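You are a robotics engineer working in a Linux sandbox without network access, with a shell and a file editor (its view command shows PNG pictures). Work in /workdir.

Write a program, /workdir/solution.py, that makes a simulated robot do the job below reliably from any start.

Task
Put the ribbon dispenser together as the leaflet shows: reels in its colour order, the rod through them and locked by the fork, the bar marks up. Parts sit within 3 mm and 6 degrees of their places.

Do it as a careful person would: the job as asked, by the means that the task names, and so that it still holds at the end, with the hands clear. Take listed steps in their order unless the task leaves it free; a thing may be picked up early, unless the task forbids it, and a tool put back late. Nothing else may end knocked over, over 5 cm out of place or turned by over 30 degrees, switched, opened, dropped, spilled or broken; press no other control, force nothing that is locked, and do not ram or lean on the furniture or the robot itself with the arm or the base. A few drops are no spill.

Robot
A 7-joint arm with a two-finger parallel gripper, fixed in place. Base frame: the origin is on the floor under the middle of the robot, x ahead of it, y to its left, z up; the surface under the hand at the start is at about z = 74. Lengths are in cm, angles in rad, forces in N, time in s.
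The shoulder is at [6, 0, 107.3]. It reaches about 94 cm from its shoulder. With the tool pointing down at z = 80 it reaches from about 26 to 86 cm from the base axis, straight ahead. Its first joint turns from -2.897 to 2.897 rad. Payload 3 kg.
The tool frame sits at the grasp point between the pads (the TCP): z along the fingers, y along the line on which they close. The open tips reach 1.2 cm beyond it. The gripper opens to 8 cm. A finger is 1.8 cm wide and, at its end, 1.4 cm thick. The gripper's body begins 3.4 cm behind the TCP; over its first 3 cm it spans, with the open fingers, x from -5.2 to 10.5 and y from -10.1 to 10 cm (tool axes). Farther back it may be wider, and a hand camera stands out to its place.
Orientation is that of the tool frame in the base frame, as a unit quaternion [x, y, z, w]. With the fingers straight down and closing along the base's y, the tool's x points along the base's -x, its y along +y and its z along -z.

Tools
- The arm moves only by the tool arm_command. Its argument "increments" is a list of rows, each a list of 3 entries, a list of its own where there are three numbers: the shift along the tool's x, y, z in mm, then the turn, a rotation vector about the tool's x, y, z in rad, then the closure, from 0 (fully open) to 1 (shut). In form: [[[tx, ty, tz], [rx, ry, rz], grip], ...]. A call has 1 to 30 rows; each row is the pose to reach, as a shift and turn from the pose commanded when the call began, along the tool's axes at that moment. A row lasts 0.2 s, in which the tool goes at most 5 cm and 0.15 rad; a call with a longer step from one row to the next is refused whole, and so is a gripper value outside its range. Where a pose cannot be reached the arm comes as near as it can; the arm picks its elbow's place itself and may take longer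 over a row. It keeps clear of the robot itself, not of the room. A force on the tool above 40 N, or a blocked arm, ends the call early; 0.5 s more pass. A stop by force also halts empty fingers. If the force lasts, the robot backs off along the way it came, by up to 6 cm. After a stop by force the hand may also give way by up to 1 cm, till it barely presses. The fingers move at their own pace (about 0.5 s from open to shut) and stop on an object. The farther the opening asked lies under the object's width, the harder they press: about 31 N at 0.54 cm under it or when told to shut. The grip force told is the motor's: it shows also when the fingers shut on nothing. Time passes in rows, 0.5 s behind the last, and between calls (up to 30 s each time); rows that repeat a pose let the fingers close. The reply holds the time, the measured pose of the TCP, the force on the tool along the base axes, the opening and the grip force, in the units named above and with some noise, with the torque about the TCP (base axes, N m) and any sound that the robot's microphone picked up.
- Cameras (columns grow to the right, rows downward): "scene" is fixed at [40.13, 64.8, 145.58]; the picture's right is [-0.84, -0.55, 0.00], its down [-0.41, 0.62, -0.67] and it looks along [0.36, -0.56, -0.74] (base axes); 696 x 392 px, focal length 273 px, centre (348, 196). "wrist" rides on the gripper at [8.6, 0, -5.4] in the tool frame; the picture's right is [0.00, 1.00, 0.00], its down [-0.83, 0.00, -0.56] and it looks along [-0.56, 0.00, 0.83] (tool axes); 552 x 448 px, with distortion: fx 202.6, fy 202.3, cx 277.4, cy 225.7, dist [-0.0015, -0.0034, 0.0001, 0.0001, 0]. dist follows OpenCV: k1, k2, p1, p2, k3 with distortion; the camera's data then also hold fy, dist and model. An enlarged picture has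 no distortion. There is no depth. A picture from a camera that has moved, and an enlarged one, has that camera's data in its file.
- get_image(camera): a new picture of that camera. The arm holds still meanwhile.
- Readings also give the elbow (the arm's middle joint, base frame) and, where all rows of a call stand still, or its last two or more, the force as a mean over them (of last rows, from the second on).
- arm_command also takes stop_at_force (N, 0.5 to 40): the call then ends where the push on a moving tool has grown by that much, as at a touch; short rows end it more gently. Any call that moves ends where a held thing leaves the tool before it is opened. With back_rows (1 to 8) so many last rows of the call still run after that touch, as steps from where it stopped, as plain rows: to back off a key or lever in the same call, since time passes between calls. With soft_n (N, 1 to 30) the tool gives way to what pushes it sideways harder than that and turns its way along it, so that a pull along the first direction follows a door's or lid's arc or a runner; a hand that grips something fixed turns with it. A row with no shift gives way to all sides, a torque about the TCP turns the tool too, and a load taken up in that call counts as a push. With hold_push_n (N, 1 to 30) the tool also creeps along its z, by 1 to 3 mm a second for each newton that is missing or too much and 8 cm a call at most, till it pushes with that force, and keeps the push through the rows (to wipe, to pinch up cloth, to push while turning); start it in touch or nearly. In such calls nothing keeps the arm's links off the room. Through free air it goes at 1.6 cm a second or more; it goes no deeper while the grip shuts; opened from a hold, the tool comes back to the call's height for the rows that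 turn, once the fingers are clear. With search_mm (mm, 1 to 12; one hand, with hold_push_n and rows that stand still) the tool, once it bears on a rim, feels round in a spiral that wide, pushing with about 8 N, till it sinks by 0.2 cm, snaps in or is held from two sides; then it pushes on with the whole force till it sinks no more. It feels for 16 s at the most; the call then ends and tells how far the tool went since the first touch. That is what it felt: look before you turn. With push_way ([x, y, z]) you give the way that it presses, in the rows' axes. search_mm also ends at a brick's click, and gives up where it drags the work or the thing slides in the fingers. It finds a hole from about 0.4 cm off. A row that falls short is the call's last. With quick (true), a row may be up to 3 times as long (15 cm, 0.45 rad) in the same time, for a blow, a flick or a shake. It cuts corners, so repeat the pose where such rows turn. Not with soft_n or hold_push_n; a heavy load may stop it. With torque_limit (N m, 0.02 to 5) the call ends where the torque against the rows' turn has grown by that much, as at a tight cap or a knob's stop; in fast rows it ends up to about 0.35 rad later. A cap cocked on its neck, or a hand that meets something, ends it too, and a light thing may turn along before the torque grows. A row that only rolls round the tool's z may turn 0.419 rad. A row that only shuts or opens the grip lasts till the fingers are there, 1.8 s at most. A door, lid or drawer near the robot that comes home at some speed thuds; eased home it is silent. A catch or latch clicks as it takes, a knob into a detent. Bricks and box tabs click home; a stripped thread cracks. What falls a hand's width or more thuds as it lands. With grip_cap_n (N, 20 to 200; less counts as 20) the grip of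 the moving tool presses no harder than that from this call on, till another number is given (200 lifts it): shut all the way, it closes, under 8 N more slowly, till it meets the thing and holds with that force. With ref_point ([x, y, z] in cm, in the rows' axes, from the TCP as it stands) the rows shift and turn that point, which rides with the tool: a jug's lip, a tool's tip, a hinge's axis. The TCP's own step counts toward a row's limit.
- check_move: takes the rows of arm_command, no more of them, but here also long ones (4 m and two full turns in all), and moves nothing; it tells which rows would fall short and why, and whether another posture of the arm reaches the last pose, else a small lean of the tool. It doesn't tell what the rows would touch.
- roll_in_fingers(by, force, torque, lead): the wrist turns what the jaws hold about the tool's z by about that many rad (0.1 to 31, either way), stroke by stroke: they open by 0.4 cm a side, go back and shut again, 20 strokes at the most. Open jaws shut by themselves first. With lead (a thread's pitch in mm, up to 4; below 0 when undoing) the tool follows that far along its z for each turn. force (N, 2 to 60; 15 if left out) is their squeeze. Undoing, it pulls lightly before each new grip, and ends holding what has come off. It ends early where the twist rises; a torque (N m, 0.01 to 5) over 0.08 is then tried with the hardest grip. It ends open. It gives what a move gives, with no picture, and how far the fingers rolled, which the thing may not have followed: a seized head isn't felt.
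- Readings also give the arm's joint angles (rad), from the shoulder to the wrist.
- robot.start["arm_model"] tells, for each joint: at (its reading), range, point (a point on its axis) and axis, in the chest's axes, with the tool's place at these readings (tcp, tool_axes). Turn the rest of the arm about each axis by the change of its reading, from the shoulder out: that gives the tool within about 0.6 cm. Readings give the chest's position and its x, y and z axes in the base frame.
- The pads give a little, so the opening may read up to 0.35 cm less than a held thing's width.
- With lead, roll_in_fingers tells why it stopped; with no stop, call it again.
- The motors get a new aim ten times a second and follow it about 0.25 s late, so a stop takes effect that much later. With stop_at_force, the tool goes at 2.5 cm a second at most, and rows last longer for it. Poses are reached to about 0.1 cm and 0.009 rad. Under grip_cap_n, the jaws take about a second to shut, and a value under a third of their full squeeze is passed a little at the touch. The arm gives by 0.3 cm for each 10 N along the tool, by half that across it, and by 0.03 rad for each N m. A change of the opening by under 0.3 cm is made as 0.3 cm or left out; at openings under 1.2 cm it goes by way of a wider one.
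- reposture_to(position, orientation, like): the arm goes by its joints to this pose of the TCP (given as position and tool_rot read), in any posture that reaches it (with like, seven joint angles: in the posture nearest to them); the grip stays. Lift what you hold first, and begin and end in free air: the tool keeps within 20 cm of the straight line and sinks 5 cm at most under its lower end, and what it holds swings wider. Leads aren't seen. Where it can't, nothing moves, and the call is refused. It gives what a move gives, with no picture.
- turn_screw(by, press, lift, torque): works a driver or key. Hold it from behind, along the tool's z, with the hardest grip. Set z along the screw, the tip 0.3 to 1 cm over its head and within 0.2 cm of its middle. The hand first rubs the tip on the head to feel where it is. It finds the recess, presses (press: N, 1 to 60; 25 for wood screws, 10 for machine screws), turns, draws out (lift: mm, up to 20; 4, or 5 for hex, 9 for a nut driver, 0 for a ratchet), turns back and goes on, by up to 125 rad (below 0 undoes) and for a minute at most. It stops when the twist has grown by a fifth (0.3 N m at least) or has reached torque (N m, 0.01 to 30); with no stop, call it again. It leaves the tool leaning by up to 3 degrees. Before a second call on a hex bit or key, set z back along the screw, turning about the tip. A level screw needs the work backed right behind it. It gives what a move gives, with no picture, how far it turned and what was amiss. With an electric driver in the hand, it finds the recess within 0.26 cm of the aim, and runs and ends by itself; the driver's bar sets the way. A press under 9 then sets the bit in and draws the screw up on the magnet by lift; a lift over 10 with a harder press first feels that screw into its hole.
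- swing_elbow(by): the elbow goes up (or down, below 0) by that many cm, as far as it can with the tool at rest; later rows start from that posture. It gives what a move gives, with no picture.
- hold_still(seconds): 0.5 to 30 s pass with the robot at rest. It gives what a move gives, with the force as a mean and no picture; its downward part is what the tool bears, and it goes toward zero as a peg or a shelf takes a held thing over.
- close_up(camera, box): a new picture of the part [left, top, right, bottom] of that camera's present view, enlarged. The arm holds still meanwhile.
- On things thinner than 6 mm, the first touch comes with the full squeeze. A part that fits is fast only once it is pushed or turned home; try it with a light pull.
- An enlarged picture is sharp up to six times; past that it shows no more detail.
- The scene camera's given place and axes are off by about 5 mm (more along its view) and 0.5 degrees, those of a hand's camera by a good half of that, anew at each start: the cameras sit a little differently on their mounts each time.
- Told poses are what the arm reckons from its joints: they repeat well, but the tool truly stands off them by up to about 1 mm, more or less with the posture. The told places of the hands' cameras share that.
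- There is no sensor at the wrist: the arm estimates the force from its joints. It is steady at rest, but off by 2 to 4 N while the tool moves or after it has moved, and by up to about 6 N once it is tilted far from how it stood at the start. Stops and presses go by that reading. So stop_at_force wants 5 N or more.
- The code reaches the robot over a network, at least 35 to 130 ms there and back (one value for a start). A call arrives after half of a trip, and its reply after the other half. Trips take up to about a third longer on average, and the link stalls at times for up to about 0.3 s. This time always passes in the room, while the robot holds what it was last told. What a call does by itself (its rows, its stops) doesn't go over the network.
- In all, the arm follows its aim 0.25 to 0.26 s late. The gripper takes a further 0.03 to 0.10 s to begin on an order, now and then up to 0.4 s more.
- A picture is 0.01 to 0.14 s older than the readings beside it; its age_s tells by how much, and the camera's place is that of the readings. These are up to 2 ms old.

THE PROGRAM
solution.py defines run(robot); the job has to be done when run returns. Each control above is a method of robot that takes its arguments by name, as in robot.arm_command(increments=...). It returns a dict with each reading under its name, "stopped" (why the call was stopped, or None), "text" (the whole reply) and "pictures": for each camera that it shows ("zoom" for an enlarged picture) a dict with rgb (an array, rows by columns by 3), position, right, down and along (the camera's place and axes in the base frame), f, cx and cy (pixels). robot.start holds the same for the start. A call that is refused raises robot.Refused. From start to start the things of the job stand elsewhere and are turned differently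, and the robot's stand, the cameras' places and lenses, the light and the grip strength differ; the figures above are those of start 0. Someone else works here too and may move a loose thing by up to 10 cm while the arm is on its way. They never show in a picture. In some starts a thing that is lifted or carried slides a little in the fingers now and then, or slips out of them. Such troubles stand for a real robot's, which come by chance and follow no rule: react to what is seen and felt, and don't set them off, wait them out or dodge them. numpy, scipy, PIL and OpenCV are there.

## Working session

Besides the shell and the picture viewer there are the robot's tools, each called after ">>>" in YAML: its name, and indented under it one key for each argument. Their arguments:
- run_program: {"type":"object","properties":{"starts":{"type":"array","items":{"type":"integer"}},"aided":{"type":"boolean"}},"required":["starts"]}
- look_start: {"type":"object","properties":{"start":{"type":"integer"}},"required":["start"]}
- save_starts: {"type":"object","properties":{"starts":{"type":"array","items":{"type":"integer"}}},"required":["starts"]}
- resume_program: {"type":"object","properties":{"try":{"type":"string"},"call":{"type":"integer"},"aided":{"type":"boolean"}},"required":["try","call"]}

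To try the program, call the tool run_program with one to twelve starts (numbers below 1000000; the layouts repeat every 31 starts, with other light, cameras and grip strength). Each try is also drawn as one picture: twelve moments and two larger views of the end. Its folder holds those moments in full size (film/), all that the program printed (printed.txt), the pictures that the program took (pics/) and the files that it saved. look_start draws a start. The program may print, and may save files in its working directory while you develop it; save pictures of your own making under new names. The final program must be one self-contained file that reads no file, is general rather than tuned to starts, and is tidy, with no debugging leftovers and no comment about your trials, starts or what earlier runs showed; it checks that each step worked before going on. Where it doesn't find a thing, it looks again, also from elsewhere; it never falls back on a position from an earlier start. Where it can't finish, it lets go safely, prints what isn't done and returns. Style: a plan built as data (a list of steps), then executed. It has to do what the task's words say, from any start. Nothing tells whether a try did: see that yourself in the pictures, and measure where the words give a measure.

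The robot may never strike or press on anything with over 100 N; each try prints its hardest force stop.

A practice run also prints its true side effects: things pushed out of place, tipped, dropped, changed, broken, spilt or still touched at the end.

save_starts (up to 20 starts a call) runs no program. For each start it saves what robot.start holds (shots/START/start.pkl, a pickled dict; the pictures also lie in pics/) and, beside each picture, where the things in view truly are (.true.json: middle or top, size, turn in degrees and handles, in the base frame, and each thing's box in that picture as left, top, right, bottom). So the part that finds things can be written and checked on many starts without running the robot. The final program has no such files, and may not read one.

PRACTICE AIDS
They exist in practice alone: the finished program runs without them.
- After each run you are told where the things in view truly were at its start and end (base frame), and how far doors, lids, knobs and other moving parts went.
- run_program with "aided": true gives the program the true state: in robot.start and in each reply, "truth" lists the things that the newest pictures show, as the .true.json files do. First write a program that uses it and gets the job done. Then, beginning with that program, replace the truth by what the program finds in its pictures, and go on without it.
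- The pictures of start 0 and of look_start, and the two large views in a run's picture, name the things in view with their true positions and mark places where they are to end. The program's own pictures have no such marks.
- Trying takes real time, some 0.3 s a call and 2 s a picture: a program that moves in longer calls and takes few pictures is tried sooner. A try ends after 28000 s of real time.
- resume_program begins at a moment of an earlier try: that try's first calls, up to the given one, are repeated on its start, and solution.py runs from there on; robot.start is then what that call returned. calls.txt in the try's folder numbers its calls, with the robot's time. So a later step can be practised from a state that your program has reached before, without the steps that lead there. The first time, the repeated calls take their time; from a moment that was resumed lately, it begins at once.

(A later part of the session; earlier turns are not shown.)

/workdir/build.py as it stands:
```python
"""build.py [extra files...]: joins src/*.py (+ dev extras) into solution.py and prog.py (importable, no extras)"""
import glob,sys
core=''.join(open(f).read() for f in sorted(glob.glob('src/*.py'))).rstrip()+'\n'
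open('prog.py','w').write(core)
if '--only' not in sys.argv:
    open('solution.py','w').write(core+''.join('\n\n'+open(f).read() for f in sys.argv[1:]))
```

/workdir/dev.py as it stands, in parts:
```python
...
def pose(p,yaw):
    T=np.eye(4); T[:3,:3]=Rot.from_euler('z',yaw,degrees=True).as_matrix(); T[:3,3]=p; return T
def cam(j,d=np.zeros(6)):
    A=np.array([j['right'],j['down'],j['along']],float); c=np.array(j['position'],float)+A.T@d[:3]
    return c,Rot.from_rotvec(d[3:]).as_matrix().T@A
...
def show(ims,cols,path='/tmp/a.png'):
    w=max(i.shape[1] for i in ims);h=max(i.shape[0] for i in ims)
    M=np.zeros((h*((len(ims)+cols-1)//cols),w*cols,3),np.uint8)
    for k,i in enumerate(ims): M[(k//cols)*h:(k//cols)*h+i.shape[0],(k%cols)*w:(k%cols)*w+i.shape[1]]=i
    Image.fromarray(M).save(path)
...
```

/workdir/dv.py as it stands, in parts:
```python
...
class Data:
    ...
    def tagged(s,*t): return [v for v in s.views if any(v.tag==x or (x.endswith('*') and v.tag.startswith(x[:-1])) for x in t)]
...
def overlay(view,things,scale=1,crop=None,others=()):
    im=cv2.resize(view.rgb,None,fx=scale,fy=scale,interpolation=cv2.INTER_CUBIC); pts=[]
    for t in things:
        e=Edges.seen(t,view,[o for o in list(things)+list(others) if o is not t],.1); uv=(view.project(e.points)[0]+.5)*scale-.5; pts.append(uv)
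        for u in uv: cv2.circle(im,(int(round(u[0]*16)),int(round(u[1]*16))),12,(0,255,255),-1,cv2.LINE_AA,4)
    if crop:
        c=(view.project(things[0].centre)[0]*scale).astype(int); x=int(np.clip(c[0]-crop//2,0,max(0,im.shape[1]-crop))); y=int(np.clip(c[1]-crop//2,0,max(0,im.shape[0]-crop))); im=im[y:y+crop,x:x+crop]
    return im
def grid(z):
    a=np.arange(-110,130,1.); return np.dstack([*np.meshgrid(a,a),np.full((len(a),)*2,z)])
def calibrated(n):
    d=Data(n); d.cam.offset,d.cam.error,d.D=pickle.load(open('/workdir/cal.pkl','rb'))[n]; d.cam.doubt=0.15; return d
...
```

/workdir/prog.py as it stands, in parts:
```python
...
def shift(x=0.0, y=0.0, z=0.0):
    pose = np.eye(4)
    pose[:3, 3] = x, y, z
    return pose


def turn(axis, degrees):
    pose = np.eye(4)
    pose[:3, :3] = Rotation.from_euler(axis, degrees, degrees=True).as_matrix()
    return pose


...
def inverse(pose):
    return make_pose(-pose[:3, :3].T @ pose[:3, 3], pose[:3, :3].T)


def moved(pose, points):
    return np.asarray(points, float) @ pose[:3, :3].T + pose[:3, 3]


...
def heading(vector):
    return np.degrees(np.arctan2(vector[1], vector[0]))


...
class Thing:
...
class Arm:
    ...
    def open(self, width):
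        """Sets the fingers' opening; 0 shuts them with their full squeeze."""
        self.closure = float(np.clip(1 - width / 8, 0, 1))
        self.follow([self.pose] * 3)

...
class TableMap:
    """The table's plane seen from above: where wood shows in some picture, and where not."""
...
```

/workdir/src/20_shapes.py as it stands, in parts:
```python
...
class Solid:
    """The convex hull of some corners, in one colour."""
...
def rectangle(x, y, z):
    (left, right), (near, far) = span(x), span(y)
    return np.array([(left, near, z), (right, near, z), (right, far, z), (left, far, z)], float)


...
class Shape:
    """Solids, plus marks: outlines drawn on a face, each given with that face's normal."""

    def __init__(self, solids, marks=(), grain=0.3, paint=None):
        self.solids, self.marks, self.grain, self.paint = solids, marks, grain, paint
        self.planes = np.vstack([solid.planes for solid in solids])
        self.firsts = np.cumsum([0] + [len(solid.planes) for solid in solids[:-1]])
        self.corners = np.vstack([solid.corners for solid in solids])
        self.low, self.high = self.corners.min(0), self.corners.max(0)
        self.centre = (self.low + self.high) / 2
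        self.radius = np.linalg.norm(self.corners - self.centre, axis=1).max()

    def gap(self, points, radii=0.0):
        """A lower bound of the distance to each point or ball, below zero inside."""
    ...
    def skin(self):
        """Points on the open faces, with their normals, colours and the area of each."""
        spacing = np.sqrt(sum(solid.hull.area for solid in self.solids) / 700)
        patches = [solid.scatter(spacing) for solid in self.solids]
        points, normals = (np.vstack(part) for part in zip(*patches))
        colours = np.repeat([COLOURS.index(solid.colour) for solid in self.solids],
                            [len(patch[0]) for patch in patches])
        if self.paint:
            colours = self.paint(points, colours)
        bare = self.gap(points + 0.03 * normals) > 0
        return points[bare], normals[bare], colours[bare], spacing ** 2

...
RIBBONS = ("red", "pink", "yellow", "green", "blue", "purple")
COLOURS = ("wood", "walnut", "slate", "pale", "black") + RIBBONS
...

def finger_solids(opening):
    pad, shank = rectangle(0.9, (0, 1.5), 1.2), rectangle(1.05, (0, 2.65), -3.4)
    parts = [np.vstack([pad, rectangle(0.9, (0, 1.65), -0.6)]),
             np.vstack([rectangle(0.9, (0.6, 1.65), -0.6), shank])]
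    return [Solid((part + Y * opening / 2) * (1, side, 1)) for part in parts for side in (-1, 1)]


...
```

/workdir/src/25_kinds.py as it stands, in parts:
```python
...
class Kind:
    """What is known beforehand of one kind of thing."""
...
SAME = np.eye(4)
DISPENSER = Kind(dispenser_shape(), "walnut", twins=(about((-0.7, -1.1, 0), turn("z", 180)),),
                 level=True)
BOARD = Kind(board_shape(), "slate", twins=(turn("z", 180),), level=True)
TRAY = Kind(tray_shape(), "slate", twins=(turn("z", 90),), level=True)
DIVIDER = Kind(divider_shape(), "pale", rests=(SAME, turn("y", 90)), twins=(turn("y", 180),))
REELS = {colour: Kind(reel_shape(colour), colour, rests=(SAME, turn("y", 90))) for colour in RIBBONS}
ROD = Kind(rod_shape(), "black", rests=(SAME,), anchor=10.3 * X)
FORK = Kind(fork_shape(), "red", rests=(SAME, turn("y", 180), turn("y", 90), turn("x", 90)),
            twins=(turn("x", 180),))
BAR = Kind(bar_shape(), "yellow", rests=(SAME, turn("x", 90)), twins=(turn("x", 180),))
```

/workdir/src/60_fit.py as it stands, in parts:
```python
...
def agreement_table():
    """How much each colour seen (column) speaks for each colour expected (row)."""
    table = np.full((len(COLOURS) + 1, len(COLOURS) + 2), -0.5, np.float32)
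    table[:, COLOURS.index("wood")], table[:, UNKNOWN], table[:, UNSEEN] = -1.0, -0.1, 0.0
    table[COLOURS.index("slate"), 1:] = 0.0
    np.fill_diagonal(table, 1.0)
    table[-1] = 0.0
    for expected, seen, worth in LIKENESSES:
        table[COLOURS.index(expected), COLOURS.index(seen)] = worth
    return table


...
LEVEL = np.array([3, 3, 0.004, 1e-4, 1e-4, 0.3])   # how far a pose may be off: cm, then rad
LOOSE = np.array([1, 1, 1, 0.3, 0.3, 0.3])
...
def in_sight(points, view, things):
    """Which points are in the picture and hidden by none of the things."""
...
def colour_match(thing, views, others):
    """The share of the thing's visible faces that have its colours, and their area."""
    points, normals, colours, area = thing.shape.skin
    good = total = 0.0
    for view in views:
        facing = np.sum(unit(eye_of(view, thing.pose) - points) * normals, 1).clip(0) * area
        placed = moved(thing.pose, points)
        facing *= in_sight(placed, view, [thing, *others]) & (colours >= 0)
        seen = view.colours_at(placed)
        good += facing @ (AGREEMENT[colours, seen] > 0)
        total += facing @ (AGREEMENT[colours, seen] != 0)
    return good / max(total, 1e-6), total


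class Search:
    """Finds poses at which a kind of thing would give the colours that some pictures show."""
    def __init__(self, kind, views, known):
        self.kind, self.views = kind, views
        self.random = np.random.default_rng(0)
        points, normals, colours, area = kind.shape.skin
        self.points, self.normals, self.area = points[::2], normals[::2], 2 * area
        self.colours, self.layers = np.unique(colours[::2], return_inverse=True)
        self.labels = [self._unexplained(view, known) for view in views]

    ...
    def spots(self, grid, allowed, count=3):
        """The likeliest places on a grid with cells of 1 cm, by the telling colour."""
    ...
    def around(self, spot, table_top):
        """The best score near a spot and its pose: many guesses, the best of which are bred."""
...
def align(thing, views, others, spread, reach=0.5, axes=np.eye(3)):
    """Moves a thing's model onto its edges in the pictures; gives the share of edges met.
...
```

View /tmp/a.png

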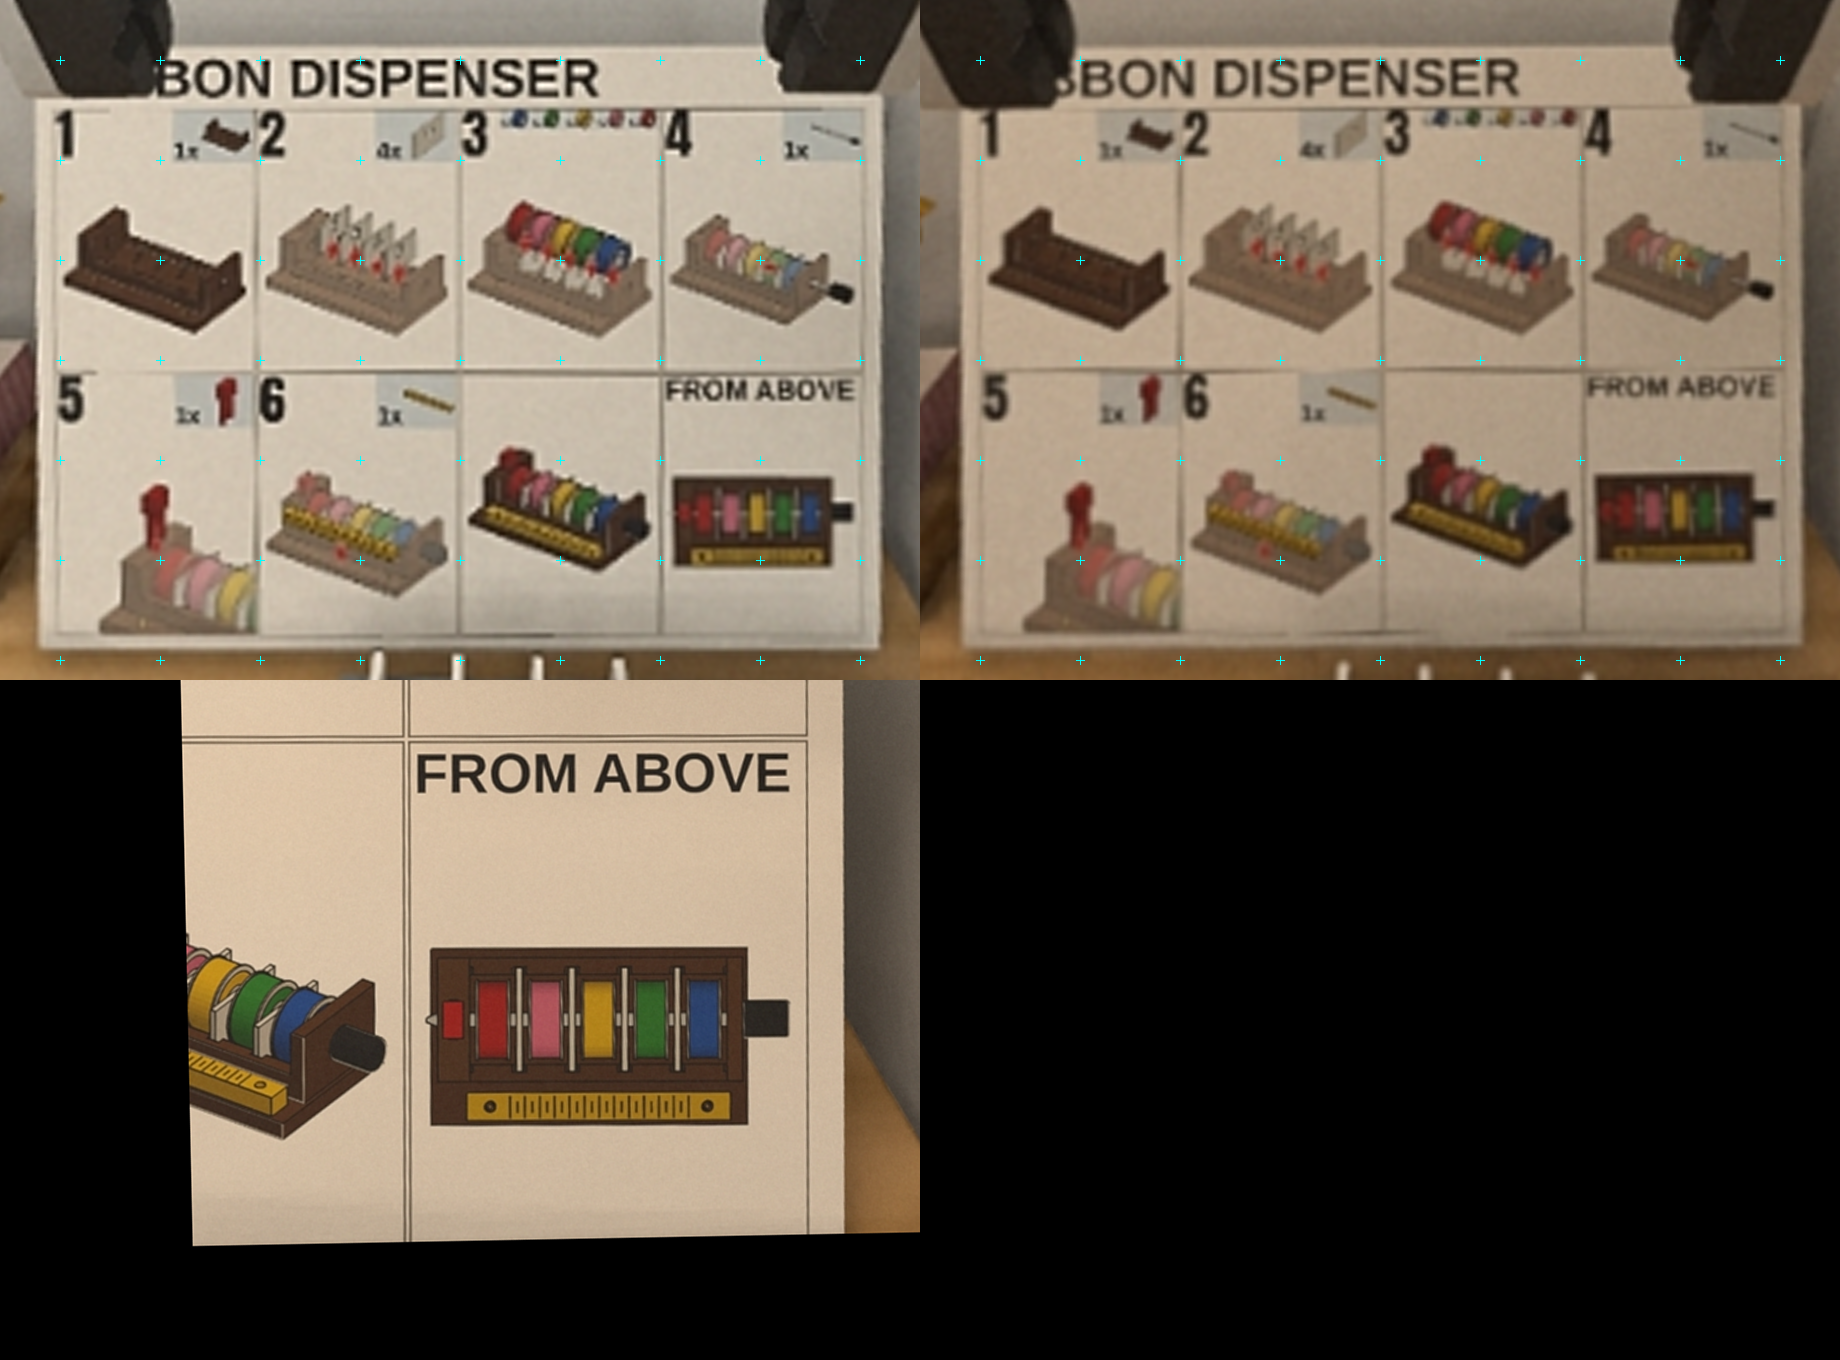

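```bash
cd /workdir && python3 - <<'E'
s=open('src/20_shapes.py').read()
s=s.replace('''    def __init__(self, solids, marks=(), grain=0.3, paint=None):
        self.solids, self.marks, self.grain, self.paint = solids, marks, grain, paint
''','''    def __init__(self, solids, marks=(), grain=0.3, paint=None, detail=700):
        self.solids, self.marks, self.grain = solids, marks, grain
        self.paint, self.detail = paint, detail
''')
s=s.replace("for solid in self.solids) / 700)","for solid in self.solids) / self.detail)")
s=s.replace('''        bare = self.gap(points + 0.03 * normals) > 0
''','''        bare = (self.gap(points + 0.03 * normals) > 0) & (colours >= 0)
''')
s=s.replace('''def finger_solids(opening):''','''# The leaflet's page leans back from its foot. Its last panel draws the dispenser from above.
PAGE = turn("x", 60)
PLAN_VIEW = PAGE @ shift(14.95, 7.1, 0) @ np.diag([0.395, 0.395, 0, 1])


def leaflet_shape():
    def paint(points, colours):
        x, y, depth = moved(inverse(PAGE), points).T
        drawn = np.min([np.maximum(np.abs(x - a) - width, np.abs(y - b) - height)
                        for a, b, width, height in drawings], axis=0)
        colours = np.where(drawn < 0, COLOURS.index("walnut"), colours)
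        telling = (drawn < 0) | ((drawn > 1.2) & (drawn < 2.6)) | (y < 1.5)
        return np.where(telling & (depth > -0.01), colours, -1)

    drawings = [(-15.3, 18.8, 3, 1.5), (4.8, 6.6, 3.2, 1.6), (14.7, 6.7, 3.9, 2.2)]
    page = moved(PAGE, rectangle(21, (0.3, 30.3), 0))
    lines = [[(x, 1, 0), (x, 27.2, 0)] for x in (-20.1, -10.05, 0, 10.05, 20.1)]
    lines += [[(-20.1, y, 0), (20.1, y, 0)] for y in (1, 14.1, 27.2)]
    loops = [moved(PAGE, line) for line in lines]
    loops.append(moved(PLAN_VIEW, rectangle((-10.65, 9.5), (-6.7, 4.55), 0)))
    return Shape([Solid(np.vstack([page, rectangle(20, (1, 19), 0)]), "pale")],
                 [(loop, PAGE[:3, 2]) for loop in loops], 0.8, paint, 12000)


def finger_solids(opening):''')
s=s.replace('''    parts = [np.vstack([pad, rectangle(0.9, (0, 1.65), -0.6)]),
             np.vstack([rectangle(0.9, (0.6, 1.65), -0.6), shank])]''','''    parts = [np.vstack([pad, rectangle(0.9, (0, 1.65), -0.6)]),
             np.vstack([rectangle(0.9, (0.6, 1.65), -0.6), shank])]''')
open('src/20_shapes.py','w').write(s)
s=open('src/25_kinds.py').read()
s=s.replace('''DIVIDER = Kind(''','''LEAFLET = Kind(leaflet_shape(), "walnut", anchor=moved(PAGE, (10, 6.7, 0)), level=True)
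DIVIDER = Kind(''')
open('src/25_kinds.py','w').write(s)
s=open('src/60_fit.py').read()
s=s.replace("facing *= in_sight(placed, view, [thing, *others]) & (colours >= 0)","facing *= in_sight(placed, view, [thing, *others])")
s=s.replace("np.full((len(COLOURS) + 1, len(COLOURS) + 2)","np.full((len(COLOURS), len(COLOURS) + 2)").replace("    table[-1] = 0.0\n","")
open('src/60_fit.py','w').write(s)
E
python3 build.py --only; cat > t2.py <<'E'
from dv import *
ims=[]; res={}
def err(T,name):
    c=[t for t in d.truth if name in t['name']]
    if not c: return '?'
    t=min(c,key=lambda t:np.linalg.norm(T.centre-t['centre'])); e=T.centre-t['centre']
    ax=T.pose[:3,2] if 'fork' in name else T.pose[:3,0]
    return '%s y%.0f t%.0f/%d'%(e.round(1),(heading(T.pose[:3,0])-t['yaw']+90)%180-90,np.degrees(np.arccos(abs(ax[2])) if 'fork' in name else np.arcsin(abs(ax[2]))),t['tilt'])
for n in map(int,sys.argv[1:]):
    d=calibrated(n); over=[d.cam.first]+d.tagged('over'); m=TableMap(over,74.); allowed=m.top[::2,::2]&(np.linalg.norm(grid(0),axis=2)<110)
    known=[Thing('dispenser',DISPENSER.shape,d.D,kind=DISPENSER)]
    for name,k in [('leaflet',LEAFLET),('board',BOARD),('tray',TRAY),('bar',BAR)]+[('n reel',REELS[c]) for c in RIBBONS]+[('rod',ROD),('fork',FORK)]+[('divider',DIVIDER)]*4:
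        t=time.time(); S=Search(k,over,known); z=74+(moved(k.rests[0],k.anchor)[2] if k.level else 2.5)
        r=sorted([S.around(s,74.) for s in S.spots(grid(z),allowed,3)],key=lambda x:-x[0])
        if not r: print(n,name,'none'); continue
        T=Thing(name,k.shape,r[0][1],kind=k); e0=err(T,name); o=[]
        for tw in (SAME,)+k.twins:
            T.pose=r[0][1]@tw; o.append((align(T,over,known,LEVEL if k.level else LOOSE,.8),T.pose))
        T.pose=max(o,key=lambda x:x[0])[1]
        print(n,name,k.tell,[round(x[0]) for x in r],e0,'|',[round(float(x[0]),2) for x in o],err(T,name),'cm %.2f %.0f'%colour_match(T,over,known),'%.1fs'%(time.time()-t)); known.append(T)
    res[n]=[(T.name,T.kind.tell,T.pose) for T in known]
    ims+=[overlay(v,known,1.6) for v in over[1:3]]
show(ims,2)
E
python3 t2.py 0 7
```

```text
0 leaflet walnut [202, 181] [ 1.9 29.6 -0.2] y-4 t0/0 | [0.31] [ 1.1 29.6 -0.2] y-2 t0/0 cm 0.52 553 1.0s
0 board slate [958, 303] [ 0.3 -0.6 -0. ] y-2 t0/0 | [0.32, 0.51] [-0.1  0.1 -0.1] y0 t0/0 cm 0.99 1080 0.6s
0 tray slate [451] [0.3 0.1 0. ] y2 t0/0 | [0.43, 0.37] [-0.4 -0.   0.1] y0 t0/0 cm 0.96 560 0.4s
0 bar yellow [103, 101, 93] [ 0.1 -0.   0. ] y-0 t1/0 | [0.88, 0.89] [ 0.1  0.  -0.1] y-0 t0/0 cm 1.00 95 1.1s
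0 n reel red [28, 21, 9] [-0.1  0.8  0. ] y9 t13/0 | [0.54] [ 0.   0.3 -0.1] y-1 t2/0 cm 0.51 57 0.6s
0 n reel pink [41, 31, 19] [-0.1  0.1 -0.2] y3 t5/0 | [0.44] [ 0.   0.1 -0. ] y-0 t4/0 cm 0.72 55 0.6s
0 n reel yellow [3] [-0.6  0.1 -0.2] y37 t37/90 | [0.42] [ 0.1 -0.1  0.7] y5 t61/90 cm 0.20 45 0.2s
0 n reel green [26] [-0.2  0.1  0.1] y5 t3/0 | [0.55] [ 0.1 -0.  -0.1] y2 t4/0 cm 0.64 36 0.3s
0 n reel blue [34] [ 0.1  0.5 -0.2] y8 t6/0 | [0.58] [ 0.1 -0.  -0.3] y3 t2/0 cm 0.58 50 0.3s
0 n reel purple [40] [-0.  -0.2  0.1] y-1 t3/0 | [0.6] [ 0.1  0.3 -0.1] y1 t1/0 cm 0.70 53 0.3s
0 rod black [54, 7, 5] [ 0.5  0.1 -0.4] y-0 t1/0 | [0.8] [ 0.2  0.  -0.2] y0 t0/0 cm 0.80 71 1.2s
0 fork red [23, 10, 6] [0.7 0.1 0.1] y89 t90/90 | [0.44, 0.52] [ 0.1 -0.  -0.3] y60 t88/90 cm 0.89 19 1.1s
0 divider pale [90, 80, 72] [ 9.2  1.4 -2. ] y82 t36/0 | [0.44, 0.42] [ 9.5  0.5 -1.9] y68 t41/0 cm 0.96 87 1.2s
0 divider pale [80, 80, 78] [6.3 1.1 0.7] y78 t35/0 | [0.41, 0.44] [ 7.8  1.1 -0.4] y88 t45/0 cm 1.00 78 1.2s
0 divider pale [60, 58, 56] [ 4.9 -0.8 -4.2] y81 t56/0 | [0.77, 0.72] [ 4.9 -0.6 -3.2] y84 t48/0 cm 0.67 20 1.2s
0 divider pale [80, 71, 52] [ -4.  -20.9  -2.5] y41 t39/0 | [0.18, 0.19] [ -3.5 -20.9  -2.9] y8 t41/0 cm 1.00 71 1.1s
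7 leaflet walnut [376, 290, 0] [ 1.   9.8 -0.2] y-2 t0/0 | [0.41] [ 0.5 10.  -0.2] y-1 t0/0 cm 0.65 698 1.7s
7 board slate [899, 660] [ 0.6 -0.2 -0. ] y3 t0/0 | [0.4, 0.56] [-0.   0.  -0.1] y0 t0/0 cm 0.98 1031 0.8s
7 tray slate [884] [ 0.4 -0.   0. ] y2 t0/0 | [0.46, 0.38] [ 0.2 -0.   0.1] y-0 t0/0 cm 1.00 892 0.5s
7 bar yellow [105, 104, 63] [ 0.4 -0.1 -0.5] y0 t1/0 | [0.82, 0.85] [0.1 0.  0. ] y0 t0/0 cm 0.97 104 1.4s
7 n reel red [47, 23, 0] [0.1 0.1 0.1] y-0 t5/0 | [0.51] [ 0.  -0.1 -0. ] y1 t1/0 cm 0.65 69 0.7s
7 n reel pink [45, 36, 34] [0.  0.  0.1] y-2 t1/75 | [0.59] [ 0.1 -0.   0.1] y-2 t2/75 cm 0.77 64 0.7s
7 n reel yellow [35, 25] [ 0.   0.1 -0. ] y-1 t1/0 | [0.54] [-0.1 -0.2  0.3] y-2 t1/0 cm 0.55 68 0.5s
7 n reel green [52, -1] [0.  0.1 0.2] y66 t85/90 | [0.64] [0.2 0.1 0.2] y28 t84/90 cm 0.68 75 0.5s
7 n reel blue [51] [-0.1 -0.1  0. ] y2 t1/0 | [0.54] [-0.2 -0.1  0.2] y2 t0/0 cm 0.69 67 0.3s
7 n reel purple [53] [-0. -0. -0.] y1 t0/0 | [0.58] [0.1 0.1 0. ] y-1 t2/0 cm 0.79 66 0.3s
7 rod black [61, 6, 6] [ -3.3 -13.8  -0.3] y84 t0/9 | [0.12] [ -3.  -13.4  -0.7] y87 t4/9 cm 0.82 70 1.4s
7 fork red [24, 3, 1] [ 0.  -0.2 -0. ] y-8 t4/0 | [0.61, 0.5] [ 0.5 -0.3 -0.4] y-16 t2/0 cm 0.84 28 1.3s
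7 divider pale [77, 55, 50] [ 0.8  1.1 -0.8] y53 t26/0 | [0.34, 0.36] [ 0.9  1.2 -1. ] y55 t28/0 cm 0.81 49 1.4s
7 divider pale [70, 55, 50] [17.3 42.5  3.1] y-73 t23/0 | [0.37, 0.35] [16.8 42.4  3.3] y-70 t35/0 cm 0.92 78 1.3s
7 divider pale [55, 50, 49] [ 9.7 35.5 -0.4] y-82 t30/0 | [0.6, 0.67] [ 8.9 35.6 -0.1] y-72 t25/0 cm 0.60 86 1.5s
7 divider pale [76, 48, 47] [-27.7 -17.7  -1.5] y17 t33/0 | [0.23, 0.24] [-28.2 -17.4  -1.4] y6 t40/0 cm 0.98 76 1.4s
```

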